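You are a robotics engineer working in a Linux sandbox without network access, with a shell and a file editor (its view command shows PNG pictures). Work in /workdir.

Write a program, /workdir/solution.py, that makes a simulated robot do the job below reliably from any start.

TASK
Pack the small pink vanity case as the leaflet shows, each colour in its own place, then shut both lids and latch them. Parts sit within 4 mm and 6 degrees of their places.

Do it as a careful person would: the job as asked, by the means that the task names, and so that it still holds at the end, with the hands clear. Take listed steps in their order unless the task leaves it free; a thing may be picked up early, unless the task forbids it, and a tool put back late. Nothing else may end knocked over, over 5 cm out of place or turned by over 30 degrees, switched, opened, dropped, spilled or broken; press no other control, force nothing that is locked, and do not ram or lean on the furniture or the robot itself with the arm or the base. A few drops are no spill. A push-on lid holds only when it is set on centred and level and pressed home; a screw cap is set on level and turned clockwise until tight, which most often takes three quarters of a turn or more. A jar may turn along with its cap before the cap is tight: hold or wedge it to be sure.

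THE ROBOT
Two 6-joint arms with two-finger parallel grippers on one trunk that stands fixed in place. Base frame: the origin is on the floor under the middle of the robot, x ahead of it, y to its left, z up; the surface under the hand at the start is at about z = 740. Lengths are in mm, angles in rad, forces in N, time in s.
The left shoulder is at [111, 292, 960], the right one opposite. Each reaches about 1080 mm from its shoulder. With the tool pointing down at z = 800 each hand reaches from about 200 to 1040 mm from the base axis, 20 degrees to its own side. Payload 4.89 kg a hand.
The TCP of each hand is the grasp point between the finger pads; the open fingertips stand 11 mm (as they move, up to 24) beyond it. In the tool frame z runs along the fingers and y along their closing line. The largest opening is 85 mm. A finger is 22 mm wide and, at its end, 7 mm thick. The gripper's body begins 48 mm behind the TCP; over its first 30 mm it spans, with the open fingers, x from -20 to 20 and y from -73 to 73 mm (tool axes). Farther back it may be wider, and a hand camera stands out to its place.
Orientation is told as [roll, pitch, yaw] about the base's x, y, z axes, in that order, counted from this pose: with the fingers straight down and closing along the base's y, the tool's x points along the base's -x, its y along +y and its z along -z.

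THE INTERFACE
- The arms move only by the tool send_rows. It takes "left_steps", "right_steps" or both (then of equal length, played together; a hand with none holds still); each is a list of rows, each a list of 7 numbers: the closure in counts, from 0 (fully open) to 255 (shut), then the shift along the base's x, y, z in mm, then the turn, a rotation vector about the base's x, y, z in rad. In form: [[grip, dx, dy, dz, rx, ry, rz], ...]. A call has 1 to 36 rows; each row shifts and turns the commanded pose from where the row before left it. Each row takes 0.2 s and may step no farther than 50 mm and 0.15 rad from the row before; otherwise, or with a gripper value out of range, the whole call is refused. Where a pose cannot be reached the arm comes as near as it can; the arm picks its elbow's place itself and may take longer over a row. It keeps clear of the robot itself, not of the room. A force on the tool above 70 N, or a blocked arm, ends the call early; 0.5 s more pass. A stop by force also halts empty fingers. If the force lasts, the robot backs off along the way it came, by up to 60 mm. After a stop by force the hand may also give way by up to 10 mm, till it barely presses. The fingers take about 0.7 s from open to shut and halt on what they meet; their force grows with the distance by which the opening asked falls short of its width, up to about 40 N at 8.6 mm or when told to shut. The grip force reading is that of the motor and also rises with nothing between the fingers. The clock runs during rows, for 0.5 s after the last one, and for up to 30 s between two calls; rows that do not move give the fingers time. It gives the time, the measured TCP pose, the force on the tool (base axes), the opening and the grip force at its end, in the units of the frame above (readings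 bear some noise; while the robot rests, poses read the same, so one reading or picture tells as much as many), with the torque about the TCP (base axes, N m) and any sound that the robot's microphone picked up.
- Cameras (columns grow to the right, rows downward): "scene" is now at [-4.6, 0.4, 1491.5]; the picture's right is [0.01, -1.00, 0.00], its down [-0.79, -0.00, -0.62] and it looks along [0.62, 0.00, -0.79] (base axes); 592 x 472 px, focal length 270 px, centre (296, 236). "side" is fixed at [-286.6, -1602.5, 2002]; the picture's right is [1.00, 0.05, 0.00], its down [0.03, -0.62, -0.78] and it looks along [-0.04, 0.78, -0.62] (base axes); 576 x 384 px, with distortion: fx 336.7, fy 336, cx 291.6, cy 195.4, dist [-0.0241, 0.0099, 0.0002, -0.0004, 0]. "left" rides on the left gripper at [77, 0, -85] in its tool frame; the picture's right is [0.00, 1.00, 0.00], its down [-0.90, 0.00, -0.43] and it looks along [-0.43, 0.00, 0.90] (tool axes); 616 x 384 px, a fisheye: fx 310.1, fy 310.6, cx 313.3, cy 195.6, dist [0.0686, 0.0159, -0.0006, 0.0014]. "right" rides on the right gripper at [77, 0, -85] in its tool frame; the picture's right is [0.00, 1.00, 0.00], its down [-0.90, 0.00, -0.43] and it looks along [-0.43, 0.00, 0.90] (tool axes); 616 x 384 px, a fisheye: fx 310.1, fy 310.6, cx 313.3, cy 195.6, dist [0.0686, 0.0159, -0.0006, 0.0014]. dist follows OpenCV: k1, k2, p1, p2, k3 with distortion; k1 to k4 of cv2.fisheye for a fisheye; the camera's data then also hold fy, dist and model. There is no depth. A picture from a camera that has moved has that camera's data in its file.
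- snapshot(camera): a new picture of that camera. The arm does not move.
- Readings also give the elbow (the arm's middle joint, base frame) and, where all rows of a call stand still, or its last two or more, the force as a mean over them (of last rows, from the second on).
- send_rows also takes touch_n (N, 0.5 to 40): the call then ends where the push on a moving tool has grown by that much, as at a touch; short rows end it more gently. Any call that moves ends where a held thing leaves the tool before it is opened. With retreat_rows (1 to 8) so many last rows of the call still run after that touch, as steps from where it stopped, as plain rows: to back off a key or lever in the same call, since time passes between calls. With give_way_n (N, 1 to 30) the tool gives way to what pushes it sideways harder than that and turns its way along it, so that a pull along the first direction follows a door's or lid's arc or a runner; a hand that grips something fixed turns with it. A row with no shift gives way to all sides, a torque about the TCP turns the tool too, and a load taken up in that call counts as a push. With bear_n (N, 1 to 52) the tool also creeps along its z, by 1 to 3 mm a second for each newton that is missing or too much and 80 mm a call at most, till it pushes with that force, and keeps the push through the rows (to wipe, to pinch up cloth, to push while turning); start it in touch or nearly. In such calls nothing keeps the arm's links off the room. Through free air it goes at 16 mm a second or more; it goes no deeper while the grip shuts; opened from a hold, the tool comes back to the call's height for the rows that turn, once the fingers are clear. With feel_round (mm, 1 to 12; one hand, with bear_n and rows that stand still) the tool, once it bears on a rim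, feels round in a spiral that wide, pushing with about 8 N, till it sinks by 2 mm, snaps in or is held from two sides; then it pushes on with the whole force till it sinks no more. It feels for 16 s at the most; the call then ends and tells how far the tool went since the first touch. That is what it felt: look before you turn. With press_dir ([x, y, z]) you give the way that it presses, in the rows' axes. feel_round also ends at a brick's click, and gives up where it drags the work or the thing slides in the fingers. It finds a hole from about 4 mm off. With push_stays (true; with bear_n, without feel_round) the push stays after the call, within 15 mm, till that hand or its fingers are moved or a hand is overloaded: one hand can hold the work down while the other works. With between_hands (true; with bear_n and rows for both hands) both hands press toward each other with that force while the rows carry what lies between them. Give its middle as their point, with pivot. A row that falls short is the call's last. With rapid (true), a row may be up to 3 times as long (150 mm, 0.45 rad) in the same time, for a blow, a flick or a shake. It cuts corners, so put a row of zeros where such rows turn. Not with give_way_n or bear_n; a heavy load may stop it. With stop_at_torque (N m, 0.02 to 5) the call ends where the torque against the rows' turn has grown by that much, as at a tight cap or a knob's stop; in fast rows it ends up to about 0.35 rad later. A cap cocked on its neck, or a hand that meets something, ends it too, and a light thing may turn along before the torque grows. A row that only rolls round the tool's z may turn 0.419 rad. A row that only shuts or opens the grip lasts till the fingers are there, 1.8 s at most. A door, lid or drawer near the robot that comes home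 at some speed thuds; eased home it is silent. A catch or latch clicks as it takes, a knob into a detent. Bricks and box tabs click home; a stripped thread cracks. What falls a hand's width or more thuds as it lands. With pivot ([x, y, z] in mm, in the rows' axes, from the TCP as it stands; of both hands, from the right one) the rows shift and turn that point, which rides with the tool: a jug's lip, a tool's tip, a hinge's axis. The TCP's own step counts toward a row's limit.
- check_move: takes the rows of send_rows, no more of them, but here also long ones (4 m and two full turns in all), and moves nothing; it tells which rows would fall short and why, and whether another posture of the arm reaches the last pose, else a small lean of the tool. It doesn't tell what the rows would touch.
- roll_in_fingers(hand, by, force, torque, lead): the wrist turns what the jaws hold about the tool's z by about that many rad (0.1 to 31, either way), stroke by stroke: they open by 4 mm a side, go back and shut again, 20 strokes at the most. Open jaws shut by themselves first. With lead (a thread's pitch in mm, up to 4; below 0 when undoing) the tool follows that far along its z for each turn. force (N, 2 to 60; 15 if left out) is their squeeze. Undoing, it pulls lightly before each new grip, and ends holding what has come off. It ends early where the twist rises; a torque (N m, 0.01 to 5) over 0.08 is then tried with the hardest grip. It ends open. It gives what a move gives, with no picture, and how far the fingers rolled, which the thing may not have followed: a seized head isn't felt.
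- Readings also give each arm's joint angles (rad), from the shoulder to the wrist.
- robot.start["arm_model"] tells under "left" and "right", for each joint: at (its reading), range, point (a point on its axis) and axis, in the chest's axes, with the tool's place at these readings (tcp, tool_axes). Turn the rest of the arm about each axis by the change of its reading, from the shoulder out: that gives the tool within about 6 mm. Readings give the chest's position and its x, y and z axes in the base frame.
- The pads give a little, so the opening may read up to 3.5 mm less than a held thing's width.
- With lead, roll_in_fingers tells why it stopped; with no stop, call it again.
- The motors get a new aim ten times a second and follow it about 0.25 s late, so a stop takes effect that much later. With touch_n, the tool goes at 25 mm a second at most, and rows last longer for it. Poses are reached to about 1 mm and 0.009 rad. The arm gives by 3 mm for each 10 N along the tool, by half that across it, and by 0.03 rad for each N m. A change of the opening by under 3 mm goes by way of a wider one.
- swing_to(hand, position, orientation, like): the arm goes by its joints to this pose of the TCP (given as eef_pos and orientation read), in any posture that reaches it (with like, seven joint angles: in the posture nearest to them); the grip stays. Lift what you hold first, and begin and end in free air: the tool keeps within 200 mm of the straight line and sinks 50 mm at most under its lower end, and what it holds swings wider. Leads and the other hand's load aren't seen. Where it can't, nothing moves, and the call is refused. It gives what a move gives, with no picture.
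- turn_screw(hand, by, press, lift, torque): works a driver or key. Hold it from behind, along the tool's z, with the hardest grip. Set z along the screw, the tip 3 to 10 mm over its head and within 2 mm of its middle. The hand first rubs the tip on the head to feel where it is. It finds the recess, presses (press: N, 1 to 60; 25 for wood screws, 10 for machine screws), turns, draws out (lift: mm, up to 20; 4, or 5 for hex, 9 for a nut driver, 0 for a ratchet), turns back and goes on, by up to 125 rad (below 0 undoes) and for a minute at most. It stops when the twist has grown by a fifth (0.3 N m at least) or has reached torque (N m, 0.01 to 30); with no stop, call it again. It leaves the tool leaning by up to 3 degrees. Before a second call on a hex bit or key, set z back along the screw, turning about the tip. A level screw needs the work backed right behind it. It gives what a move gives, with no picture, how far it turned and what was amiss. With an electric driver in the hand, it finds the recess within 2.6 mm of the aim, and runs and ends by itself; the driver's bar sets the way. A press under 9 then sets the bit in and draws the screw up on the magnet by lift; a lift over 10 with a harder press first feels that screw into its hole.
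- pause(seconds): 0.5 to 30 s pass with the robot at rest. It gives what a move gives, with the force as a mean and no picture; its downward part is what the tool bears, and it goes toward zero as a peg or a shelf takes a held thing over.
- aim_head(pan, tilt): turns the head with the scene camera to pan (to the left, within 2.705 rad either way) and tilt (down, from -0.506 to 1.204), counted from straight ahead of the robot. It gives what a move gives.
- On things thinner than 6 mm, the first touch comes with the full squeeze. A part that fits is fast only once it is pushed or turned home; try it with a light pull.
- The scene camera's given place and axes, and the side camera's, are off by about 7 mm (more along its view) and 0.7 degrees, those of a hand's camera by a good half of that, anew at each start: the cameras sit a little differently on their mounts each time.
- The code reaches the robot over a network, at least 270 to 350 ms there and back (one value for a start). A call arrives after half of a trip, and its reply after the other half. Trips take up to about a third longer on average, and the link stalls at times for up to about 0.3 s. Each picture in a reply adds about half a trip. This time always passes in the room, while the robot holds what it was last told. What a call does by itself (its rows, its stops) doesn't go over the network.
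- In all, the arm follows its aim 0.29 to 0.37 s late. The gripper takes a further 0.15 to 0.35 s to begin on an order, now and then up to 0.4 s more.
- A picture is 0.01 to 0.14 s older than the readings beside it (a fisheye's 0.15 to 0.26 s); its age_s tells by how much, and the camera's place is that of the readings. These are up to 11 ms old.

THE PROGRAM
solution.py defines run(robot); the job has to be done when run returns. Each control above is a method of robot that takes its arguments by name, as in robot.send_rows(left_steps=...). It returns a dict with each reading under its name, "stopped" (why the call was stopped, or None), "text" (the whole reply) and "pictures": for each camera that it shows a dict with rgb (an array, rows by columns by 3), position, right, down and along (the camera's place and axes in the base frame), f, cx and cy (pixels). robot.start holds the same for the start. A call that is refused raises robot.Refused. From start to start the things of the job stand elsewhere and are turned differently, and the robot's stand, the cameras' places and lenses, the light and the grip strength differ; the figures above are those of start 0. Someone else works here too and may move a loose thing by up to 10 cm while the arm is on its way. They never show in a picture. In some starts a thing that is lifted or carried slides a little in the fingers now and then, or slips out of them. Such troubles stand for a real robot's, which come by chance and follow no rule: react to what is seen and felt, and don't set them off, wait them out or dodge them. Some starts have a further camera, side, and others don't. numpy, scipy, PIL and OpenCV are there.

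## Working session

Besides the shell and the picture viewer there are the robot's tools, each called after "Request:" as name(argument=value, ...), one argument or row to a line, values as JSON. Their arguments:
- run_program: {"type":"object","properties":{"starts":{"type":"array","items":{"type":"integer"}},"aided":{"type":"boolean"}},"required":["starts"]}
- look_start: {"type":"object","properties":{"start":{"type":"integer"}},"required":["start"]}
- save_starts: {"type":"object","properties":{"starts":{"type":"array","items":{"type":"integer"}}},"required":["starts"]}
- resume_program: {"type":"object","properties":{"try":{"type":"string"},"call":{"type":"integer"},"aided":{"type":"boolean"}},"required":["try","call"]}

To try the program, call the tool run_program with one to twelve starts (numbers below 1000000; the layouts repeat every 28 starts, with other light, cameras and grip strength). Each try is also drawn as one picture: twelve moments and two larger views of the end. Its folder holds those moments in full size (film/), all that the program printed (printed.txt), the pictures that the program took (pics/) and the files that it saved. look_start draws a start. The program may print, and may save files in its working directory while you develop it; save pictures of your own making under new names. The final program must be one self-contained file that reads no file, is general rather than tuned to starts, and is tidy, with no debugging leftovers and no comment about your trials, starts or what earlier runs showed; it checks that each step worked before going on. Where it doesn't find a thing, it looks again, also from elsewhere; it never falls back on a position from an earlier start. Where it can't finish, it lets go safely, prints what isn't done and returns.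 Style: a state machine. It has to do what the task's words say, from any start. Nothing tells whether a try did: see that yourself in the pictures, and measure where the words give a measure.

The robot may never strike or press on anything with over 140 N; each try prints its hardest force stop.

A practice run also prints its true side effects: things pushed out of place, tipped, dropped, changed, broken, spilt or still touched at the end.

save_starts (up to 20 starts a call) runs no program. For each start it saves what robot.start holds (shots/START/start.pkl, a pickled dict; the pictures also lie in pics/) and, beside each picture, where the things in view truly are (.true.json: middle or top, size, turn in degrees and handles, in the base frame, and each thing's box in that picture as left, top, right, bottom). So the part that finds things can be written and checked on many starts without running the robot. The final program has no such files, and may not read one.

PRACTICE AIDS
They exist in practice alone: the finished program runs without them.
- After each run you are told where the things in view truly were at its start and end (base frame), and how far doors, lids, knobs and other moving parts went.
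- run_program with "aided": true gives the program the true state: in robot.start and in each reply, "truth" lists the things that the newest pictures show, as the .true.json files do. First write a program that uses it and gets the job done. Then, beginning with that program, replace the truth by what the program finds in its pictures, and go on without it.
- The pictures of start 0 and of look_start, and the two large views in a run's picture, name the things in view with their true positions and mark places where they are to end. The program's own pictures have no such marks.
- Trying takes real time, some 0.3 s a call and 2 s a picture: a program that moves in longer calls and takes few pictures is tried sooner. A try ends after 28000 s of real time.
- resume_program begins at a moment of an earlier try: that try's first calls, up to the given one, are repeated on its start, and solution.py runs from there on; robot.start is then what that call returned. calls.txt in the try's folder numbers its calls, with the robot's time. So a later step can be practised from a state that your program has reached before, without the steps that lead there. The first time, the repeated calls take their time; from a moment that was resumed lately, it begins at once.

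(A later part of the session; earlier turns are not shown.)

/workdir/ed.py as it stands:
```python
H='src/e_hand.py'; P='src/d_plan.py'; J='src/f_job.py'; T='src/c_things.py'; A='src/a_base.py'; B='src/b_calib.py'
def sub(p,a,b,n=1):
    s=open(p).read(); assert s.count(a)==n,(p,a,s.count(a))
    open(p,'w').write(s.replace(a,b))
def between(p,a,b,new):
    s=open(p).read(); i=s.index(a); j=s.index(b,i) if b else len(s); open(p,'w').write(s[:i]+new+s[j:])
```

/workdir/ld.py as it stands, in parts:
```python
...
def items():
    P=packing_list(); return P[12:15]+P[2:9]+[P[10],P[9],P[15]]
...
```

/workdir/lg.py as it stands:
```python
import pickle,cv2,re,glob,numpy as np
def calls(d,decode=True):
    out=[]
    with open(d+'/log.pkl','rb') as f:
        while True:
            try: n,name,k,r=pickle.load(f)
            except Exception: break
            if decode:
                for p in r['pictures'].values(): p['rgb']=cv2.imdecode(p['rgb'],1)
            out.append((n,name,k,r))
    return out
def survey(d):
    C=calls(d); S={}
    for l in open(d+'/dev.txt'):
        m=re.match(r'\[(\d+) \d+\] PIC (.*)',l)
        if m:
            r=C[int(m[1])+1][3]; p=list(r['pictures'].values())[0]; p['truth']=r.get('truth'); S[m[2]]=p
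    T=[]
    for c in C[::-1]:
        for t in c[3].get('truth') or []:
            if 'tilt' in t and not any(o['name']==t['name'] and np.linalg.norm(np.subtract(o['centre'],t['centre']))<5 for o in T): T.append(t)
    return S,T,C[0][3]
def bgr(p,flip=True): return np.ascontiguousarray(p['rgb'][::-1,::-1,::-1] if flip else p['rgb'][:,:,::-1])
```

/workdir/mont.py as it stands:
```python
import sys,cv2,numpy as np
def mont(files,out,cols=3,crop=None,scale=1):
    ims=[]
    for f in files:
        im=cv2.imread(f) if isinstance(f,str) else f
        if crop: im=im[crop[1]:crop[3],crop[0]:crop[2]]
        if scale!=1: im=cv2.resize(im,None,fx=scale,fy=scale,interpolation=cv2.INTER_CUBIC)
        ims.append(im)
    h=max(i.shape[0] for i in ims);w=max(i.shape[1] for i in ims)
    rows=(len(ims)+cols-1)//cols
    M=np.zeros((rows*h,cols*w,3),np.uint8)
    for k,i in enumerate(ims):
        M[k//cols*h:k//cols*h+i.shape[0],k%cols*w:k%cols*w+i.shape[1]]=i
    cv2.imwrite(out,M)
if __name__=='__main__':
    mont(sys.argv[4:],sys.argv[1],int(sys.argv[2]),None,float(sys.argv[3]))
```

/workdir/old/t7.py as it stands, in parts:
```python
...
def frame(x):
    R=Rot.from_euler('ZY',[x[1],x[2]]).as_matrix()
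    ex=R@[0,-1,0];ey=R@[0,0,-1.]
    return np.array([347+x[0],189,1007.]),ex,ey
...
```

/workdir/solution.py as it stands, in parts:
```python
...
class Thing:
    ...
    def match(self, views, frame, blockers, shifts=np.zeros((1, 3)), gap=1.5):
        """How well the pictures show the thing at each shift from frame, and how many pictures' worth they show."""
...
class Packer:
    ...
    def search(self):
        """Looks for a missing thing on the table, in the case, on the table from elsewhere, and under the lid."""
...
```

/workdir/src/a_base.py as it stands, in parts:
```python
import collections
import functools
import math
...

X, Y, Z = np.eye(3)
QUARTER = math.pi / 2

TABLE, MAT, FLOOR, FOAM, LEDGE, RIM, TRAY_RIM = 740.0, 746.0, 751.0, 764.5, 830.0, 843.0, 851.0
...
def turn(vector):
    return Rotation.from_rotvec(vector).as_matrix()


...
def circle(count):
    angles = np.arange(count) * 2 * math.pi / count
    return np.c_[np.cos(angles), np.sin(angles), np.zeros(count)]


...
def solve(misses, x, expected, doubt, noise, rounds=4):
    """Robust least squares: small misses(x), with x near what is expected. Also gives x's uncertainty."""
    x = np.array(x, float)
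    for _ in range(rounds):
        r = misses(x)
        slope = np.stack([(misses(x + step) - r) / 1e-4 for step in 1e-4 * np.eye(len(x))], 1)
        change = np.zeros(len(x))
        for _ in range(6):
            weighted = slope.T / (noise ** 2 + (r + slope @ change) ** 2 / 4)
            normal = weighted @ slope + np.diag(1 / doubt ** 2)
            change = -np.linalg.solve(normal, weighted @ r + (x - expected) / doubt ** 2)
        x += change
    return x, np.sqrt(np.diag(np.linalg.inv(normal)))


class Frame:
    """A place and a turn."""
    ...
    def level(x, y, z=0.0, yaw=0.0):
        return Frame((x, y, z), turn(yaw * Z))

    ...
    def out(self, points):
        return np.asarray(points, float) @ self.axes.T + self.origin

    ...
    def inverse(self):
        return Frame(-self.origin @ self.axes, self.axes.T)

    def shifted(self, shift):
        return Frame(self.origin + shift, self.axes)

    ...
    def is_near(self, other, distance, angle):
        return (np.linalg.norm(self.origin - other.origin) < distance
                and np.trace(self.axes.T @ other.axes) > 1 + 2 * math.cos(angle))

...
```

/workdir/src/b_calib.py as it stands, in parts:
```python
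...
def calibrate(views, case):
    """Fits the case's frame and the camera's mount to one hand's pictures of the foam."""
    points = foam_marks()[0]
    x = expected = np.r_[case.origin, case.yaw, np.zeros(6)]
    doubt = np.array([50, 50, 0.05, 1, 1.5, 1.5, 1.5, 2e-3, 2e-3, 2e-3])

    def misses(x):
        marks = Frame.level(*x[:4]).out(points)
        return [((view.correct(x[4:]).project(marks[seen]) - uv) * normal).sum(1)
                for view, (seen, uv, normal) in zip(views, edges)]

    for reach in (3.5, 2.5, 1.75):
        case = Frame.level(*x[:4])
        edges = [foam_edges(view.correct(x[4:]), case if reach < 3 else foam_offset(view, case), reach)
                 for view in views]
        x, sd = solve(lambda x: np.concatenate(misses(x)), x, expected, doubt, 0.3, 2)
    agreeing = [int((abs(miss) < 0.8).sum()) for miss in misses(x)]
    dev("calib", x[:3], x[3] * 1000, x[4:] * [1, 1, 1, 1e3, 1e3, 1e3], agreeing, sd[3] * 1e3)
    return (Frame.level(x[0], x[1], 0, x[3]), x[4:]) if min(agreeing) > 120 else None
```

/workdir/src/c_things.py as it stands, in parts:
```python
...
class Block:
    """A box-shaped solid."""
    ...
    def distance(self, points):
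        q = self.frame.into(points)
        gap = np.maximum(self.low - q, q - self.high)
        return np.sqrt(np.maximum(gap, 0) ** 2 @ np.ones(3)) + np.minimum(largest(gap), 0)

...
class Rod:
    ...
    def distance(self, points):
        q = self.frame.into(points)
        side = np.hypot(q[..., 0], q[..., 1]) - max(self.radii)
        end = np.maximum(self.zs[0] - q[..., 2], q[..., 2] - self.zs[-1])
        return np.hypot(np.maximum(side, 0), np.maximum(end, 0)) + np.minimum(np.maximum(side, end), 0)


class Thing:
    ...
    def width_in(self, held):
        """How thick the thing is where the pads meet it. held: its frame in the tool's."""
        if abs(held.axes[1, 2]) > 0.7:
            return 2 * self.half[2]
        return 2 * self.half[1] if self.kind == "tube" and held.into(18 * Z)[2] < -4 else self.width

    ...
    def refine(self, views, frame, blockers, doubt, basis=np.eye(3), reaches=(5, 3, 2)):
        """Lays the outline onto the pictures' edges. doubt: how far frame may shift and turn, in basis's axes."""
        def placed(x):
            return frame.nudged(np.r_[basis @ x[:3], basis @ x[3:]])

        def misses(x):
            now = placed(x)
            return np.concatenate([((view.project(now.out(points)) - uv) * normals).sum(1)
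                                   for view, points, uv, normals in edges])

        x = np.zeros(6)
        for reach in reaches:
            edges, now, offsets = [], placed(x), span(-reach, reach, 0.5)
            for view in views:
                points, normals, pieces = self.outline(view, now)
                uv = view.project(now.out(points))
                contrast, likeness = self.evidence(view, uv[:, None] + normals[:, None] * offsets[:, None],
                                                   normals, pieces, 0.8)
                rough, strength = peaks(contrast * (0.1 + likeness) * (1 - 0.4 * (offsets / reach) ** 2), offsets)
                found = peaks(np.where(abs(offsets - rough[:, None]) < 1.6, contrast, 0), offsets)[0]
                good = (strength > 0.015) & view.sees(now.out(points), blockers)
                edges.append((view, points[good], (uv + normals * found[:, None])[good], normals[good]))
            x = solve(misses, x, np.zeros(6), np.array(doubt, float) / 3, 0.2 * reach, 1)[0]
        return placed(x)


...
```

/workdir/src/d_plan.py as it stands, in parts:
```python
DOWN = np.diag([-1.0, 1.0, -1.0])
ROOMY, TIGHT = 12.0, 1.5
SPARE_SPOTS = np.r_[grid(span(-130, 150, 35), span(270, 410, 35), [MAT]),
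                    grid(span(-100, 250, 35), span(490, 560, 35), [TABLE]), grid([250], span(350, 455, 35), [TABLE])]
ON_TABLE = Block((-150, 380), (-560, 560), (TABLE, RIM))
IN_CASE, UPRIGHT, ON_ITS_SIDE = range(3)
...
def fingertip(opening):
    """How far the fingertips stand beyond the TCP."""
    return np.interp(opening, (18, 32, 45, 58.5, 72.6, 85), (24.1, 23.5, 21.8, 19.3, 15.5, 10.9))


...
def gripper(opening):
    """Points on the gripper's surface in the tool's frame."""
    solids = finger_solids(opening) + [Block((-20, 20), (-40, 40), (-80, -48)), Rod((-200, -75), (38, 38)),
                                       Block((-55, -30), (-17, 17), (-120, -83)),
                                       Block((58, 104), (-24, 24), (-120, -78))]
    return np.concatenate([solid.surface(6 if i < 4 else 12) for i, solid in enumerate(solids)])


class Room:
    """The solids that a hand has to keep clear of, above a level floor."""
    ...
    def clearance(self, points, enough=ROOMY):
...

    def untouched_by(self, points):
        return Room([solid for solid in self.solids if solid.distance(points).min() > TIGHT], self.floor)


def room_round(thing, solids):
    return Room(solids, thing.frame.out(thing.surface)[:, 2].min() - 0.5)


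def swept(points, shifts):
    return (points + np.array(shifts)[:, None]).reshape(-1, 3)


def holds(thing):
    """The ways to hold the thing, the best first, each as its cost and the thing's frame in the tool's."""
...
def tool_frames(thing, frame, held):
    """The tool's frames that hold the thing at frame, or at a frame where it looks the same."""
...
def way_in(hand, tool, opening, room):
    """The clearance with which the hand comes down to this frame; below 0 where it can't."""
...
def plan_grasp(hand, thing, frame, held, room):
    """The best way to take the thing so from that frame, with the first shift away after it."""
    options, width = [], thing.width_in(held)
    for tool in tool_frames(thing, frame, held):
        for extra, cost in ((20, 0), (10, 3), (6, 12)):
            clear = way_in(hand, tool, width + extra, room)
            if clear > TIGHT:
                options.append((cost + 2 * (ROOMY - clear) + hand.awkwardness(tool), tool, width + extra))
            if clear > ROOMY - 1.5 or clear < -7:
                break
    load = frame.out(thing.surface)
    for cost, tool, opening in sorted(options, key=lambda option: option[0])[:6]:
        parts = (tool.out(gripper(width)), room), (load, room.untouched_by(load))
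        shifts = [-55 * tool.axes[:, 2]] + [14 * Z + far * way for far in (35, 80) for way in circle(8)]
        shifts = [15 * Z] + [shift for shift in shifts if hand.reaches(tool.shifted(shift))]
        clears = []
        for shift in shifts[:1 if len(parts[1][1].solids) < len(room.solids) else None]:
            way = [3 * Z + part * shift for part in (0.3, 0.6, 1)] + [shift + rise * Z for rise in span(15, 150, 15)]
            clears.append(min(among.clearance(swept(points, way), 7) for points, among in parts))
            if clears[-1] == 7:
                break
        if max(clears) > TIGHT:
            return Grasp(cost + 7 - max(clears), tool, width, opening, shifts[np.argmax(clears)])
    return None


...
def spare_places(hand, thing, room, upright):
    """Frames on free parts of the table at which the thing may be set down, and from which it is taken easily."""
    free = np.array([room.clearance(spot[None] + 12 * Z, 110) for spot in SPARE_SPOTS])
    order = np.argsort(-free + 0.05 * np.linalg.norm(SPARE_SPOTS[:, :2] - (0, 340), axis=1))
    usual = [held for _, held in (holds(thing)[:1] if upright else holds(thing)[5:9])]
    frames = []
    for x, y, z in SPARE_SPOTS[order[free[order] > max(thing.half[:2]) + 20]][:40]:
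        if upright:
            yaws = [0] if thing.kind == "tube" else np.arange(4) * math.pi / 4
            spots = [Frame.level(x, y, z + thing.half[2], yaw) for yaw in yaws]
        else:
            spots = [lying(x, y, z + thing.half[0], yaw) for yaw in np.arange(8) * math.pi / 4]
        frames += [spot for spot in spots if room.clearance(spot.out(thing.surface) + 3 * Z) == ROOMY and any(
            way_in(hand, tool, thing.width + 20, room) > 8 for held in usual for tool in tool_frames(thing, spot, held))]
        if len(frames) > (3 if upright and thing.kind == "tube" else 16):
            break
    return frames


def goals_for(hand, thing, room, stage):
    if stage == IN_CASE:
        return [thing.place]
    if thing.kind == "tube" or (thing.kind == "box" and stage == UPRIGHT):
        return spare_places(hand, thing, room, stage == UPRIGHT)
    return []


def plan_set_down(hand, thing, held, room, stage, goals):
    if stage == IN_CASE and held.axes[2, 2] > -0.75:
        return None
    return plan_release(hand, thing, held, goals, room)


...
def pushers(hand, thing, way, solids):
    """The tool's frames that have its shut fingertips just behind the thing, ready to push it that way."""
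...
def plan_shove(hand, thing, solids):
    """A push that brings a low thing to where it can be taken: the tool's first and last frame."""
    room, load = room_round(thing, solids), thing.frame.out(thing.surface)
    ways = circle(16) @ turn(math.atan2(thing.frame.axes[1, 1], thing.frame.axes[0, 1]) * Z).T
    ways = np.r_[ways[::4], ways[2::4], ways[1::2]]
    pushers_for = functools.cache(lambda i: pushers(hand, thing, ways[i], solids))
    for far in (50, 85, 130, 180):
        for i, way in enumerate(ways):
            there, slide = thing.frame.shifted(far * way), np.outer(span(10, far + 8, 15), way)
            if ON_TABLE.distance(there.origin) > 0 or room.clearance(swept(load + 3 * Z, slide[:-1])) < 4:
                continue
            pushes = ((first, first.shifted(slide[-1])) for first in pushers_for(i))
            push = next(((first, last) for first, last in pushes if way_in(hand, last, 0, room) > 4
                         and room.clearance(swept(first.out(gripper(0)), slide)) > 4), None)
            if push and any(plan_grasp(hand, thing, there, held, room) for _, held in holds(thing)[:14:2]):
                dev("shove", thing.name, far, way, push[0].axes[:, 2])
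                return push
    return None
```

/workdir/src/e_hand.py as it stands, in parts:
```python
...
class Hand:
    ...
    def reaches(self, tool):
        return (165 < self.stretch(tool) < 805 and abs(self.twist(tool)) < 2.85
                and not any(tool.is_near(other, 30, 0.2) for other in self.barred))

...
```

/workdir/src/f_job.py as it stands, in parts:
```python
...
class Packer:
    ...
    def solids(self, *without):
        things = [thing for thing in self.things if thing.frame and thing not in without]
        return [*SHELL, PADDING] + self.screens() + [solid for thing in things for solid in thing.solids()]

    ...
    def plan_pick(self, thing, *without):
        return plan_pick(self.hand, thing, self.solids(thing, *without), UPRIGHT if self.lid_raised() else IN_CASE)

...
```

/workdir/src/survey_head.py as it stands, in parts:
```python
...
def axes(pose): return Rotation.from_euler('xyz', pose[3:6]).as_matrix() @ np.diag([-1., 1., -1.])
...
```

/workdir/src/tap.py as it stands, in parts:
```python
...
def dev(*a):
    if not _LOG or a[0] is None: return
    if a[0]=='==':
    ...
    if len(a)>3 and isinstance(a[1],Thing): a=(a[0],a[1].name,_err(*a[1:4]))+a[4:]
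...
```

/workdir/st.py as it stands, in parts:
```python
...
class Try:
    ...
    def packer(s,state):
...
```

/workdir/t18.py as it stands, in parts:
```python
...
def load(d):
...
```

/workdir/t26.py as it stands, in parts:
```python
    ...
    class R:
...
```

```bash
cd /workdir && export OMP_NUM_THREADS=1 OPENBLAS_NUM_THREADS=1 && python - <<'EOF'
import glob,json,numpy as np
P=[]
for f in glob.glob('shots/*/pics/*scene.true.json'):
    d=json.load(open(f)); d=d if isinstance(d,list) else d.get('things',d)
    for x in d:
        c=x.get('centre')
        if c and c[2]<790: P.append(c)
P=np.array(P); print(len(P),P.min(0),P.max(0))
EOF
cat > t28.py <<'EOF'
from st import *
import sys
T=Try('runs/035_start4'); s=[x for x in T.S if x[1]=='make_room'][-1]; p=T.packer(s[2]); t=p.thing; h=p.hand
print(t.name,t.frame.origin,t.frame.axes[:,2],p.lid_angles,h.case.origin)
NOTE.verbose=True
sol=p.solids(t); room=room_round(t,sol)
ways = circle(16) @ turn(math.atan2(t.frame.axes[1, 1], t.frame.axes[0, 1]) * Z).T
for w in ways:
    ps=pushers(h,t,w,sol); print(w,len(ps),[x.axes[:,2] for x in ps][:2])
t0=time.time(); print(plan_shove(h,t,sol),time.time()-t0)
EOF
timeout 300 python t28.py
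```

```text
448 [ 241. -508.  750.] [881. 592. 782.]
orange lip colour [-56.91 133.15 757.04] [-0.18 -0.98 -0.02] {1: 1.2566370614359172, -1: 2.356194490192345} [433.26 -44.97   0.  ]
[-0.98  0.18  0.  ] 0 []
[-0.98 -0.21  0.  ] 3 [array([ 0.14, -0.63, -0.76]), array([-0.35, -0.54, -0.76])]
[-0.82 -0.57  0.  ] 6 [array([-0.06, -0.34, -0.94]), array([ 0.19, -0.28, -0.94])]
[-0.54 -0.84  0.  ] 3 [array([-0.19, -0.29, -0.94]), array([ 0.29, -0.19, -0.94])]
[-0.18 -0.98  0.  ] 9 [array([ 0.,  0., -1.]), array([-0.28, -0.19, -0.94])]
[ 0.21 -0.98  0.  ] 7 [array([ 0.,  0., -1.]), array([-0.19, -0.29, -0.94])]
[ 0.57 -0.82  0.  ] 2 [array([ 0.19, -0.28, -0.94]), array([-0.53, -0.37, -0.76])]
[ 0.84 -0.54  0.  ] 4 [array([-0.19, -0.29, -0.94]), array([ 0.07, -0.34, -0.94])]
[ 0.98 -0.18  0.  ] 2 [array([-0.12, -0.63, -0.76]), array([-0.53, -0.37, -0.76])]
[0.98 0.21 0.  ] 0 []
[0.82 0.57 0.  ] 0 []
[0.54 0.84 0.  ] 0 []
[0.18 0.98 0.  ] 0 []
[-0.21  0.98  0.  ] 0 []
[-0.57  0.82  0.  ] 0 []
[-0.84  0.54  0.  ] 0 []
None 1.5444681644439697
```

View /workdir/runs/035_start4/film.png

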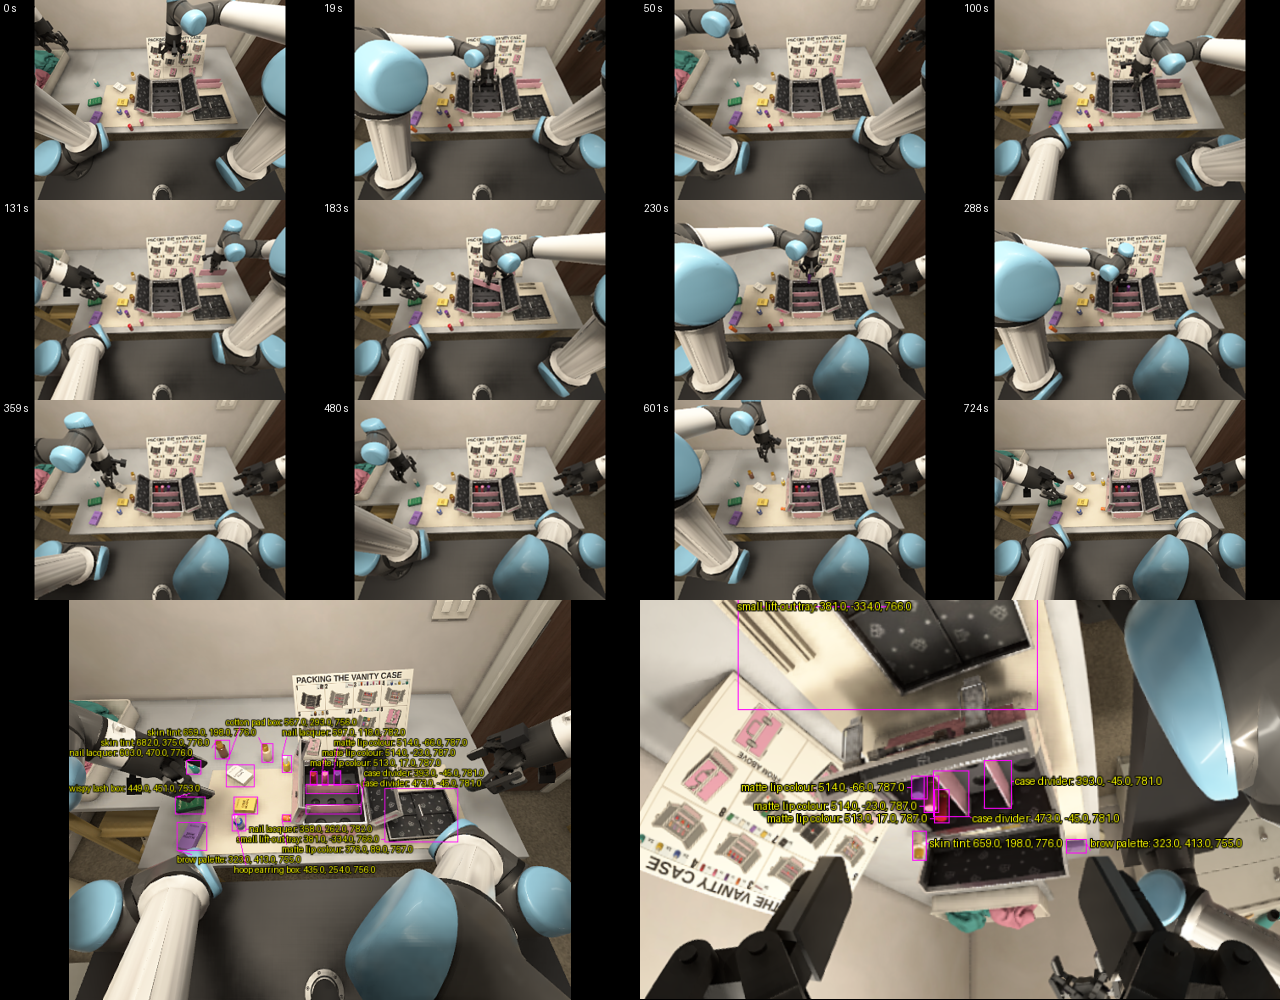

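```bash
cd /workdir && export OMP_NUM_THREADS=1 OPENBLAS_NUM_THREADS=1 && cat > t28.py <<'EOF'
from st import *
import sys
T=Try('runs/035_start4'); s=[x for x in T.S if x[1]=='make_room'][-1]; p=T.packer(s[2]); t=p.thing; h=p.hand
sol=p.solids(t); room=room_round(t,sol); there=Room(sol,TABLE)
print([(o.name,o.frame.origin) for o in p.things if o.frame and np.linalg.norm(o.frame.origin-t.frame.origin)<140])
G={st:goals_for(h,t,there,st) for st in (1,2)}; print({k:len(v) for k,v in G.items()})
for c,held in holds(t):
    w=t.width_in(held); r=[]
    for tool in tool_frames(t,t.frame,held):
        r.append((tool.axes[:,2].round(2).tolist(),h.reaches(tool),round(float(room.clearance(tool.out(gripper(w+6)))),1),round(float(way_in(h,tool,w+6,room)),1)))
    g=plan_grasp(h,t,t.frame,held,room)
    if r: print(round(c),held.origin,r,bool(g),g and [bool(plan_set_down(h,t,held,there,st,G[st])) for st in (1,2)])
EOF
timeout 300 python t28.py
```

```text
[('front divider', array([-40.,   0., 781.])), ('orange lip colour', array([-56.91, 133.15, 757.04]))]
{1: 4, 2: 22}
6 [-9.4   0.   36.89] [([0.15, 0.81, -0.57], True, -1.0, -24.6)] False None
6 [ 9.4   0.   36.89] [([0.15, 0.81, -0.57], True, -16.9, -24.6)] False None
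8 [11.54  0.   35.04] [([0.13, 0.71, -0.69], True, -17.1, -17.5)] False None
10 [14.77  0.   30.5 ] [([0.1, 0.54, -0.84], True, -17.3, -17.3)] False None
10 [-14.77   0.    30.5 ] [([0.1, 0.54, -0.84], True, -17.0, -17.1)] False None
13 [-16.81   0.    23.02] [([0.05, 0.28, -0.96], True, -16.9, -17.5)] False None
13 [16.81  0.   23.02] [([0.05, 0.28, -0.96], True, -16.9, -17.5)] False None
16 [-16.     0.    15.85] [([0.0, 0.02, -1.0], True, -17.4, -17.4)] False None
16 [16.    0.   15.85] [([0.0, 0.02, -1.0], True, -17.4, -17.4)] False None
19 [-20.28   0.    12.42] [([-0.05, -0.28, -0.96], True, -17.5, -17.5)] False None
19 [20.28  0.   12.42] [([-0.05, -0.28, -0.96], True, -17.3, -17.4)] False None
22 [-24.18   0.     4.83] [([-0.1, -0.55, -0.83], True, -17.3, -17.3)] False None
22 [24.18  0.    4.83] [([-0.1, -0.55, -0.83], True, -10.0, -10.0)] False None
25 [20.    0.   15.86] [([0.0, 0.02, -1.0], True, -15.2, -17.5)] False None
25 [-20.     0.    15.86] [([0.0, 0.02, -1.0], True, -16.8, -17.4)] False None
25 [19.32  0.   13.35] [([0.05, 0.28, -0.96], True, -16.0, -17.3)] False None
25 [-19.32   0.    13.35] [([0.05, 0.28, -0.96], True, -16.0, -17.3)] False None
25 [19.02  0.   25.2 ] [([-0.05, -0.28, -0.96], True, -17.3, -17.3)] False None
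25 [-19.02   0.    25.2 ] [([-0.05, -0.28, -0.96], True, 1.9, 1.9)] False None
27 [-16.96   0.    10.69] [([0.1, 0.54, -0.84], True, -17.1, -17.5)] False None
27 [16.96  0.   10.69] [([0.1, 0.54, -0.84], True, -17.1, -17.5)] False None
27 [16.38  0.   33.25] [([-0.1, -0.55, -0.83], True, 1.8, 1.8)] False None
27 [-16.38   0.    33.25] [([-0.1, -0.55, -0.83], True, 11.5, 11.5)] False None
35 [-28.     0.    21.45] [([0.0, 0.02, -1.0], True, -17.4, -17.5)] False None
35 [14.    0.   21.46] [([0.0, 0.02, -1.0], True, -16.5, -17.4)] False None
35 [28.    0.   21.46] [([0.0, 0.02, -1.0], True, -17.2, -17.4)] False None
35 [28.    0.   21.45] [([0.0, 0.02, -1.0], True, -17.4, -17.5)] False None
35 [-14.     0.    21.46] [([0.0, 0.02, -1.0], True, -17.4, -17.5)] False None
35 [-28.     0.    21.46] [([0.0, 0.02, -1.0], True, -16.9, -17.2)] False None
35 [-27.05   0.    28.7 ] [([0.05, 0.28, -0.96], True, -17.4, -17.4)] False None
35 [13.52  0.   17.84] [([0.05, 0.28, -0.96], True, -16.4, -17.4)] False None
35 [27.05  0.   14.22] [([0.05, 0.28, -0.96], True, -14.5, -17.5)] False None
35 [27.05  0.   28.7 ] [([0.05, 0.28, -0.96], True, -16.3, -17.4)] False None
35 [-13.52   0.    17.84] [([0.05, 0.28, -0.96], True, -16.4, -17.4)] False None
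35 [-27.05   0.    14.22] [([0.05, 0.28, -0.96], True, -14.5, -17.5)] False None
35 [-26.63   0.    12.8 ] [([-0.05, -0.28, -0.96], True, -16.5, -17.3)] False None
35 [13.31  0.   25.79] [([-0.05, -0.28, -0.96], True, -16.9, -17.3)] False None
35 [26.63  0.   30.12] [([-0.05, -0.28, -0.96], True, -17.5, -17.5)] False None
35 [26.63  0.   12.8 ] [([-0.05, -0.28, -0.96], True, -17.2, -17.5)] False None
35 [-13.31   0.    25.79] [([-0.05, -0.28, -0.96], True, -2.4, -2.4)] False None
35 [-26.63   0.    30.12] [([-0.05, -0.28, -0.96], True, 10.8, 10.8)] False None
37 [23.75  0.   36.29] [([0.1, 0.54, -0.84], True, -17.0, -17.2)] False None
37 [-11.87   0.    14.04] [([0.1, 0.54, -0.84], True, -16.8, -17.5)] False None
37 [-23.75   0.     6.63] [([0.1, 0.54, -0.84], True, -17.3, -17.5)] False None
37 [-23.75   0.    36.29] [([0.1, 0.54, -0.84], True, -10.0, -12.5)] False None
37 [11.87  0.   14.04] [([0.1, 0.54, -0.84], True, -17.5, -17.5)] False None
37 [23.75  0.    6.63] [([0.1, 0.54, -0.84], True, -17.3, -17.5)] False None
37 [-22.94   0.     5.39] [([-0.1, -0.55, -0.83], True, -17.2, -17.3)] False None
37 [11.47  0.   29.49] [([-0.1, -0.55, -0.83], True, -4.1, -4.1)] False None
37 [22.94  0.   37.52] [([-0.1, -0.55, -0.83], True, 9.1, 9.1)] False None
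37 [22.94  0.    5.39] [([-0.1, -0.55, -0.83], True, -8.8, -8.8)] False None
37 [-11.47   0.    29.49] [([-0.1, -0.55, -0.83], True, 12.0, 12.0)] False None
37 [-22.94   0.    37.52] [([-0.1, -0.55, -0.83], True, 11.0, 11.0)] False None
```

```bash
cd /workdir && export OMP_NUM_THREADS=1 OPENBLAS_NUM_THREADS=1 && cat > tmp.py <<'EOF'
from ed import *
sub(P,'''
    def untouched_by(self, points):
        return Room([solid for solid in self.solids if solid.distance(points).min() > TIGHT], self.floor)
''','')
sub(P,'''    load = frame.out(thing.surface)
    for cost, tool, opening in sorted(options, key=lambda option: option[0])[:6]:
        parts = (tool.out(gripper(width)), room), (load, room.untouched_by(load))
        shifts = [-55 * tool.axes[:, 2]] + [14 * Z + far * way for far in (35, 80) for way in circle(8)]
        shifts = [15 * Z] + [shift for shift in shifts if hand.reaches(tool.shifted(shift))]
        clears = []
        for shift in shifts[:1 if len(parts[1][1].solids) < len(room.solids) else None]:
''','''    load = frame.out(thing.surface)
    for cost, tool, opening in sorted(options, key=lambda option: option[0])[:6]:
        touched = [solid for solid in room.solids if solid.distance(load).min() < TIGHT]
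        others = Room([solid for solid in room.solids if solid not in touched], room.floor)
        parts = (tool.out(gripper(width)), room), (load, others)
        shifts = [-55 * tool.axes[:, 2]] + [14 * Z + far * way for far in (35, 80) for way in circle(8)]
        shifts = [15 * Z] + [shift for shift in shifts if hand.reaches(tool.shifted(shift))
                             and all(solid.distance(load + 0.1 * shift).min() > TIGHT for solid in touched)]
        clears = []
        for shift in shifts:
''')
EOF
PYTHONPATH=. python tmp.py && timeout 300 python t28.py | grep -v "False None"; timeout 300 python t26.py
cat > t29.py <<'EOF'
from st import *
import sys
for d in ('runs/035_start1','runs/035_start3'):
    T=Try(d); s=[x for x in T.S if x[1]=='make_room'][0]; p=T.packer(s[2]); t=p.thing; h=p.hand
    room=room_round(t,p.solids(t)); res=[]
    print(t.frame.origin,t.frame.axes[:,2])
    for z in (t.half[2]-7,t.half[2]-16,0,-12,-22,-30):
      w=t.width if z>0 else 2*t.half[1]
      for tilt in np.radians([0,20,-20,40,-40,58,-58,75,-75,90,-90,108,-108,125,-125]):
        if z<20 and abs(math.sin(tilt))<0.6: continue
        for beyond in (2,):
          axes=turn(tilt*Y)@DOWN
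          held=Frame(np.array([0,0,z])+axes[:,2]*(beyond-fingertip(w)),axes).inverse()
          for i in range(48):
            tool=t.frame@Frame.level(0,0,0,2*math.pi*i/48)@held.inverse()
            if tool.axes[2,2]>-0.6 or not h.reaches(tool): continue
            P=tool.out(gripper(w+5))
            c=min(s.distance(P).min() for s in room.solids)
            res.append((round(c,1),z,round(np.degrees(tilt)),round(tool.axes[2,1],2),round(tool.axes[2,2],2),round(P[:,2].min()-room.floor,1)))
    print([tuple(float(x) for x in r) for r in sorted(res)[::-1][:8]],flush=True)
EOF
timeout 300 python t29.py
```

```text
[('front divider', array([-40.,   0., 781.])), ('orange lip colour', array([-56.91, 133.15, 757.04]))]
{1: 4, 2: 22}
25 [-19.02   0.    25.2 ] [([-0.05, -0.28, -0.96], True, 1.9, 1.9)] True [False, True]
27 [16.38  0.   33.25] [([-0.1, -0.55, -0.83], True, 1.8, 1.8)] True [False, True]
27 [-16.38   0.    33.25] [([-0.1, -0.55, -0.83], True, 11.5, 11.5)] True [False, True]
35 [-26.63   0.    30.12] [([-0.05, -0.28, -0.96], True, 10.8, 10.8)] True [False, True]
37 [22.94  0.   37.52] [([-0.1, -0.55, -0.83], True, 9.1, 9.1)] True [False, True]
37 [-11.47   0.    29.49] [([-0.1, -0.55, -0.83], True, 12.0, 12.0)] True [False, True]
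37 [-22.94   0.    37.52] [([-0.1, -0.55, -0.83], True, 11.0, 11.0)] True [False, True]
start1 231 plan yellow nail lacquer 1 36.52 23.11 1.76 26 [ 0.  0. 15.] 1.5s | without tubes True without all True [-0.4   0.08 -0.91] 0.03
start2 499 plan blue nail lacquer NONE 0.4s | without tubes False without all False None None
start2 786 plan brown skin tint 1 36.52 23.38 1.72 44 [ 0.  0. 15.] 0.8s | without tubes True without all True [-0.   -0.05 -1.  ] 0.0
start2 1085 plan lilac box 0 3.33 25.38 8.54 72 [ 0.4 -0.3 55. ] 0.8s | without tubes True without all True [-0.01  0.   -1.  ] 0.01
start3 152 plan orange lip colour 1 36.52 34.58 2.50 27.20 [ 0.  0. 15.] 1.4s | without tubes True without all True [ 0.16  0.43 -0.89] -0.17
start3 420 plan yellow nail lacquer 2 15.71 20.72 1.94 36 [-0.8  4.4 54.8] 1.1s | without tubes True without all True [ 0.01 -0.08 -1.  ] 0.0
start3 2263 plan cream skin tint NONE 0.4s | without tubes False without all True None None
start4 136 plan red lip colour NONE 0.4s | without tubes False without all False None None
start4 520 plan brown skin tint NONE 0.5s | without tubes True without all True None None
start4 800 plan white box NONE 0.0s | without tubes False without all False None None
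[ 65.74  70.71 793.13] [-0.51  0.24  0.83]
[(0.1, 0.0, 58.0, 0.35, -0.82, 22.7), (-0.2, -22.0, 40.0, 0.35, -0.92, 7.4), (-0.2, -22.0, -40.0, -0.35, -0.92, 7.4), (-0.5, -12.0, 58.0, 0.35, -0.82, 12.8), (-1.0, 29.0, 40.0, 0.52, -0.77, 44.1), (-1.0, 29.0, -40.0, -0.52, -0.77, 44.1), (-1.0, 0.0, 40.0, 0.52, -0.77, 20.3), (-1.0, 0.0, 40.0, 0.35, -0.92, 25.5)]
[-75.56  17.24 777.45] [-0.49 -0.87 -0.04]
[(0.4, 29.0, -90.0, -0.42, -0.91, 0.8), (0.4, 0.0, -75.0, -0.3, -0.91, 1.7), (-0.3, 0.0, 90.0, 0.17, -0.98, 6.8), (-0.3, 0.0, -90.0, -0.17, -0.98, 6.8), (-0.5, 20.0, -90.0, -0.54, -0.84, -1.1), (-0.5, -12.0, 90.0, 0.04, -1.0, 9.8), (-0.5, -12.0, -75.0, -0.17, -0.94, 4.5), (-0.5, -12.0, -90.0, -0.04, -1.0, 9.8)]
```

```bash
cd /workdir && export OMP_NUM_THREADS=1 OPENBLAS_NUM_THREADS=1 && cat > tmp.py <<'EOF'
from ed import *
sub(P,'''            if clear > TIGHT:
                options.append((cost + 2''','''            if clear > TIGHT and room.clearance(tool.out(gripper(width)) + 3 * Z) > 0:
                options.append((cost + 2''')
sub(P,'''ON_TABLE = Block((-150, 380), (-560, 560), (TABLE, RIM))''','''ON_TABLE = Block((260, 880), (-560, 560), (TABLE, RIM))''')
sub(P,'''            if ON_TABLE.distance(there.origin) > 0 or room.clearance(swept(load + 3 * Z, slide[:-1])) < 4:
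''','''            if ON_TABLE.distance(hand.case.out(there.origin)) > 0 or room.clearance(swept(load, slide[:-1] + 3 * Z)) < 4:
''')
EOF
PYTHONPATH=. python tmp.py && timeout 300 python t26.py | cut -c1-110; timeout 300 python t28.py | grep -v "False None" | wc -l
cat > t30.py <<'EOF'
"""plans of the present source against those logged in run 030"""
from st import *
import re,sys
n=diff=0; t0=time.time()
for d in sorted(glob.glob('runs/030_start1*'))[:5]:
    T=Try(d); L=open(d+'/dev.txt').read().split('\n')
    for i,s in enumerate(T.S):
        if s[1]!='approach': continue
        p=T.packer(s[2]); old=p.grasp; g=p.plan_pick(p.thing); n+=1
        if not g or not g.tool.is_near(old.tool,2,0.05) or np.linalg.norm(g.away-old.away)>1:
            diff+=1; print(d,s[0],p.thing.name,old.cost,old.away,g and (g.cost,g.away,g.tool.origin-old.tool.origin))
print(n,diff,time.time()-t0)
EOF
timeout 500 python t30.py
```

```text
start1 231 plan yellow nail lacquer 1 36.52 23.11 1.76 26 [ 0.  0. 15.] 1.9s | without tubes True without all 
start2 499 plan blue nail lacquer NONE 0.6s | without tubes False without all False None None
start2 786 plan brown skin tint NONE 0.5s | without tubes False without all True None None
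start2 1085 plan lilac box NONE 0.6s | without tubes False without all True None None
start3 152 plan orange lip colour 1 36.52 34.58 2.50 27.20 [ 0.  0. 15.] 1.9s | without tubes True without all
start3 420 plan yellow nail lacquer 2 15.71 20.72 1.94 36 [-0.8  4.4 54.8] 1.2s | without tubes True without a
start3 2263 plan cream skin tint NONE 0.5s | without tubes False without all True None None
start4 136 plan red lip colour NONE 0.5s | without tubes False without all False None None
start4 520 plan brown skin tint NONE 0.6s | without tubes False without all True None None
start4 800 plan white box NONE 0.0s | without tubes False without all False None None
9
83 0 33.63781237602234
```

```bash
cd /workdir && cat > fin.py <<'EOF'
"""builds the clean solution.py"""
import glob,re,ast,sys
parts=[]
for f in sorted(glob.glob('src/[a-r]_*.py')):
    lines=[l for l in open(f).read().split('\n') if not re.match(r'\s*(dev\(|dev_plan )',l)]
    parts.append('\n'.join(lines).strip('\n'))
s='\n\n\n'.join(parts)+'\n'
tree=ast.parse(s)
assert not re.search(r'\bdev\b|truth|open\(',s)
for i,l in enumerate(s.split('\n')):
    if len(l)>120: print('long',i+1,l)
names=[n.id for n in ast.walk(tree) if isinstance(n,ast.Name) and isinstance(n.ctx,ast.Load)]+[n.attr for n in ast.walk(tree) if isinstance(n,ast.Attribute) and isinstance(n.ctx,ast.Load)]
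defs=[n.name for n in ast.walk(tree) if isinstance(n,(ast.FunctionDef,ast.ClassDef))]+[n.id for n in ast.walk(tree) if isinstance(n,ast.Name) and isinstance(n.ctx,ast.Store)]+[n.attr for n in ast.walk(tree) if isinstance(n,ast.Attribute) and isinstance(n.ctx,ast.Store)]
print('unused:',sorted(set(d for d in defs if d not in names and not d.startswith('_'))))
for fn in ast.walk(tree):
    if isinstance(fn,ast.FunctionDef):
        used={n.id for n in ast.walk(fn) if isinstance(n,ast.Name) and isinstance(n.ctx,ast.Load)}
        st={n.id for n in ast.walk(fn) if isinstance(n,ast.Name) and isinstance(n.ctx,ast.Store)}|{a.arg for a in fn.args.args}
        if st-used-{'_','self'}: print('unused in',fn.name,st-used-{'_','self'})
import builtins
known=set(defs)|set(dir(builtins))|{a.arg for n in ast.walk(tree) if isinstance(n,ast.arguments) for a in n.args+([n.vararg] if n.vararg else [])+([n.kwarg] if n.kwarg else [])+n.kwonlyargs}|{'collections','functools','math','cv2','np','Rotation','refusal'}
print('undefined:',{n.id for n in ast.walk(tree) if isinstance(n,ast.Name)}-known)
open(sys.argv[1] if len(sys.argv)>1 else 'solution.py','w').write(s); print(s.count('\n'),'lines')
EOF
python fin.py /tmp/clean.py
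```

```text
long 890             way_in(hand, tool, thing.width + 20, room) > 8 for held in usual for tool in tool_frames(thing, spot, held))]
long 954             if ON_TABLE.distance(hand.case.out(there.origin)) > 0 or room.clearance(swept(load, slide[:-1] + 3 * Z)) < 4:
long 1343         self.thing = next((thing for thing in due if not (thing.frame or self.tries[thing, "missing"])), (found or due)[0])
unused: ['sd']
unused in calibrate {'sd'}
undefined: set()
1693 lines
```

```bash
cd /workdir && export OMP_NUM_THREADS=1 OPENBLAS_NUM_THREADS=1 && cat > tmp.py <<'EOF'
from ed import *
sub(A,'import collections\n','''"""Packs the vanity case as its leaflet shows, then shuts both lids and latches them.

The left hand packs the tubes and boxes, the right hand the dividers and the tray; the idle hand's camera watches
the case. Things are found by laying their outlines onto the hand cameras' pictures, and are set down by touch.
Packer, at the end of the file, is the state machine.

Unless told otherwise, places are in the case's frame: from its middle, x to its back, y to its left, z from the floor.
"""
import collections
''')
sub(A,'X, Y, Z = np.eye(3)\n','''# ======== Geometry and cameras ========

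X, Y, Z = np.eye(3)
''')
sub(A,''' with x near what is expected. Also gives x's uncertainty."""''',''' with x near what is expected."""''')
sub(A,'''    return x, np.sqrt(np.diag(np.linalg.inv(normal)))''','''    return x''')
sub(B,'x, sd = solve(','x = solve(')
sub(B,', agreeing, sd[3] * 1e3)',', agreeing)')
sub(T,'0.2 * reach, 1)[0]','0.2 * reach, 1)')
for p,t in ((B,'Finding the case and the leaflet'),(T,'The things, and finding them'),(P,'Planning grasps'),(H,'The hands'),(J,'The job')):
    s=open(p).read().lstrip('\n'); open(p,'w').write('\n\n# ======== %s ========\n\n'%t+('\n' if s.startswith('def') else '')+s)
sub(P,'''    frames = []
    for x, y, z in SPARE_SPOTS''','''
    def easy(spot):
        tools = (tool for held in usual for tool in tool_frames(thing, spot, held))
        return any(way_in(hand, tool, thing.width + 20, room) > 8 for tool in tools)

    frames = []
    for x, y, z in SPARE_SPOTS''')
sub(P,''' == ROOMY and any(
            way_in(hand, tool, thing.width + 20, room) > 8 for held in usual for tool in tool_frames(thing, spot, held))]''',''' == ROOMY and easy(spot)]''')
sub(P,'''            if ON_TABLE.distance(hand.case.out(there.origin)) > 0 or room.clearance(swept(load, slide[:-1] + 3 * Z)) < 4:
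''','''            off_table = ON_TABLE.distance(hand.case.out(there.origin)) > 0
            if off_table or room.clearance(swept(load + 3 * Z, slide[:-1])) < 4:
''')
sub(P,'''ON_TABLE = Block((260, 880), (-560, 560), (TABLE, RIM))''','''ON_TABLE = Block((260, 880), (-560, 560), (TABLE, RIM))  # in the base frame''')
sub(J,'''        self.thing = next((thing for thing in due if not (thing.frame or self.tries[thing, "missing"])), (found or due)[0])
''','''        lost = [thing for thing in due if not (thing.frame or self.tries[thing, "missing"])]
        self.thing = (lost or found or due)[0]
''')
EOF
PYTHONPATH=. python tmp.py && python fin.py /tmp/clean.py && grep -n "solve(" src/*.py && grep -n "^# ====" -B3 -A3 /tmp/clean.py | head -70; grep -l -i leaflet *.py
```

```text
unused: []
undefined: set()
1720 lines
src/a_base.py:61:def solve(misses, x, expected, doubt, noise, rounds=4):
src/a_base.py:71:            change = -np.linalg.solve(normal, weighted @ r + (x - expected) / doubt ** 2)
src/b_calib.py:118:        x = solve(lambda x: np.concatenate(misses(x)), x, expected, doubt, 0.3, 2)
src/c_things.py:229:            x = solve(misses, x, np.zeros(6), np.array(doubt, float) / 3, 0.2 * reach, 1)
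14-import numpy as np
15-from scipy.spatial.transform import Rotation
16-
17:# ======== Geometry and cameras ========
18-
19-X, Y, Z = np.eye(3)
20-QUARTER = math.pi / 2
--
157-        return pixels(image, self.project(points))
158-
159-
160:# ======== Finding the case and the leaflet ========
161-
162-
163-def find_case(view):
--
275-    return (Frame.level(x[0], x[1], 0, x[3]), x[4:]) if min(agreeing) > 120 else None
276-
277-
278:# ======== The things, and finding them ========
279-
280-# hue and its half width in degrees, then the ranges of saturation and of brightness (the table's is 1)
281-COLOURS = {
--
693-    return best
694-
695-
696:# ======== Planning grasps ========
697-
698-DOWN = np.diag([-1.0, 1.0, -1.0])
699-ROOMY, TIGHT = 12.0, 1.5
--
983-    return None
984-
985-
986:# ======== The hands ========
987-
988-CAMERA_TILT = math.atan2(0.4318, 0.902)
989-CAMERA = Frame((77, 0, -85), turn(-CAMERA_TILT * Y) @ turn(QUARTER * Z))
--
1151-        return ColourView(self.picture(), self.mount, self.case, self.gain, self.fingers(), lenient)
1152-
1153-
1154:# ======== The job ========
1155-
1156-# Camera poses (x, y, z, slant, yaw) for the left hand. The right hand takes their mirror images.
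1157-CASE_VIEWS = [(70, 100, 1050, 0.44, -1.9), (-70, 100, 1050, 0.44, -1.2), (-50, 0, 1080, 0.25, 0)]
lay.py
solution.py
t10.py
t15.py
t17.py
t18.py
t19.py
t23.py
t5.py
tmp.py
```

```bash
cd /workdir && cp -r src old/src_v7 && python fin.py
```

```text
unused: []
undefined: set()
1720 lines
```

Request:
run_program(
  starts=[116],
)

```text
start 116: the program ran to its end; ended at 916 s after 398 calls; force stops 0; side effects: none; picture: runs/036_start116/film.png
truly, at the start (base frame, mm): case divider middle [546.0, -367.0, 776.0], turned -90.0 degrees; case divider middle [584.0, -367.0, 776.0], turned -90.0 degrees; matte lip colour middle [245.0, 177.0, 776.0], turned 171.0 degrees; matte lip colour middle [272.0, 111.0, 782.0], turned 116.0 degrees; matte lip colour middle [333.0, 205.0, 782.0], turned -69.0 degrees; matte lip colour middle [241.0, 400.0, 776.0], turned -115.0 degrees; nail lacquer middle [603.0, 470.0, 776.0], turned 123.0 degrees; nail lacquer middle [597.0, 118.0, 782.0], turned 7.0 degrees; nail lacquer middle [358.0, 262.0, 782.0], turned -54.0 degrees; skin tint middle [659.0, 198.0, 776.0], turned 26.0 degrees; skin tint middle [451.0, 184.0, 782.0], turned 175.0 degrees; small lift-out tray middle [381.0, -334.0, 766.0], turned -177.0 degrees; wispy lash box middle [449.0, 451.0, 753.0], turned -169.0 degrees; cotton pad box middle [567.0, 293.0, 756.0], turned -36.0 degrees; brow palette middle [323.0, 413.0, 755.0], turned -104.0 degrees; hoop earring box middle [435.0, 254.0, 756.0], turned -5.0 degrees
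truly, at the end (base frame, mm): case divider middle [472.0, -44.0, 781.0], turned 90.0 degrees; case divider middle [393.0, -44.0, 781.0], turned 90.0 degrees; matte lip colour middle [514.0, 17.0, 787.0], turned 50.0 degrees; matte lip colour middle [514.0, -23.0, 787.0], turned 101.0 degrees; matte lip colour middle [513.0, -65.0, 787.0], turned -9.0 degrees; nail lacquer middle [433.0, 12.0, 787.0], turned -162.0 degrees; nail lacquer middle [433.0, -100.0, 787.0], turned -144.0 degrees; small lift-out tray middle [432.0, -46.0, 849.0], turned -90.0 degrees; wispy lash box middle [490.0, -4.0, 842.0], turned 90.0 degrees; cotton pad box middle [375.0, -88.0, 842.0], turned -90.0 degrees; brow palette middle [375.0, -3.0, 842.0], turned -90.0 degrees; hoop earring box middle [489.0, -88.0, 842.0], turned 90.0 degrees; vanity case handle lid middle [433.0, -100.0, 871.0], turned to -0.0 degrees (shut 0.0, open 135.0); vanity case plain lid middle [433.0, 13.0, 870.0], turned to -0.0 degrees (shut 0.0, open 135.0); vanity case front latch middle [358.0, -40.0, 887.0], turned to -0.0 degrees (shut 0.0, open 120.0); vanity case rear latch middle [508.0, -41.0, 887.0], turned to -0.0 degrees (shut 0.0, open 120.0)
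truly, parts that move: vanity case plain lid turns from 0 (shut) to 135 (open) degrees: 135 at the start, -0 to 135 on the way, -0 at the end; vanity case handle lid turns from 0 (shut) to 135 (open) degrees: 135 at the start, -0 to 135 on the way, -0 at the end; vanity case rear latch turns from 0 (shut) to 120 (open) degrees: 120 at the start, -0 to 120 on the way, -0 at the end; vanity case front latch turns from 0 (shut) to 120 (open) degrees: 120 at the start, -0 to 120 on the way, -0 at the end
The case is packed, shut and latched.
```

```bash
cd /workdir && ls runs | tail -4 && python fin.py /tmp/clean.py && cmp /tmp/clean.py solution.py && echo same && ls runs/036_start116 && cat sm.py | head -60
```

```text
035_start1
035_start3
035_start4
036_start116
unused: []
undefined: set()
1720 lines
same
calls.txt
film
film.png
pics
printed.txt
solution.py
"""compact summary of runs: python sm.py 017 [-v]"""
import sys,glob,re,numpy as np
from lg import calls
def vec(l,key='ERR'):
    m=re.search(key+r' \[([^\]]*)\]',l); return np.array(m[1].split(),float) if m else None
for d in sorted(glob.glob('runs/%s*'%sys.argv[1]),key=lambda d:int(d.split('start')[1])):
    L=open(d+'/dev.txt').read().split('\n'); s=int(d.split('start')[1])
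    print('#',d[5:],'L%d'%(s%28),L[-2].split(']')[0]+']',open(d+'/printed.txt').read().strip()[-150:])
    prev=''; first=True; fin={}
    for i,l in enumerate(L):
        if '] ' not in l: 
            if l: print('   ',l[:160])
            continue
        t=l.split('] ',1)[1]; show=False
        if t.startswith('== choose'): first=False
        if t.startswith('=='): show=t.split()[1] in('search','make_room','recover','give_up') or (t.split()[1]=='carry' and prev in('measure','seat','carry')) or (t.split()[1]=='inspect' and prev=='check'); prev=t.split()[1]
        elif t.startswith('found'):
            e=vec(t); sc=float(t.split()[-1]); show=not first or sc<.3 or (e is not None and (abs(e[:2]).max()>2.5 or abs(e[2])>4))
        elif t.startswith('hover'): show=L[i+2].find('== search')>0 or float(re.search(r'(\d\.\d\d) \[[^\[]*$',t)[1])<.25
        elif t.startswith('held'): e=vec(t); show=(e is not None and (abs(e[:2]).max()>2.2 or abs(e[2])>5)) or '== carry' in L[i+1]
        elif t.startswith('seat'): v=np.array(t.split('[')[-1].strip(']').split(),float); show=abs(v[2])>4.5 or abs(v[:2]).max()>2.5
        elif t.startswith('sits'):
            m=re.search(r'(\d\.\d\d) \[([^\[]*)\] (\d)$',t); off=np.array(m[2].split(),float); e=vec(t); nm=re.match(r'sits (.*?) at',t)[1]
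            show=float(m[1])<.22 or np.linalg.norm(off)>4
            if 'box' in nm or nm=='tray': fin[nm[:2]]='%s%s'%(np.round(off[:2],1).tolist(),'' if e is None else '/%s'%np.round(off[:2]-e[:2],0).tolist() if nm!='tray' else '')
        elif t.startswith('STOP'): show='as much as was asked' not in t or prev not in('seat','shut_lid','latch'); t=t[:100]
        elif t.startswith('heard'): show=not(prev=='latch' and 'click' in t)
        elif t.startswith('latch'): show='False' in t
        elif t.startswith('ends'): a,b=map(float,t.split()[-2:]); show=max(a,b)>.3 and 'lip' in t
        elif t.startswith('cpu'): show=float(t.split()[1])>20
        else: show=t.startswith(('REACH','MISS','BARRED','AMISS','DROPPED','shove','Trace'))
        if show: print('  ',l.split(' ')[0][1:],prev if t.startswith(('STOP','heard','MISS')) else '',re.sub(r' +',' ',t).replace('np.float64','')[:175])
    print('   boxes',' '.join(k+v.replace(' ','') for k,v in fin.items()))
```

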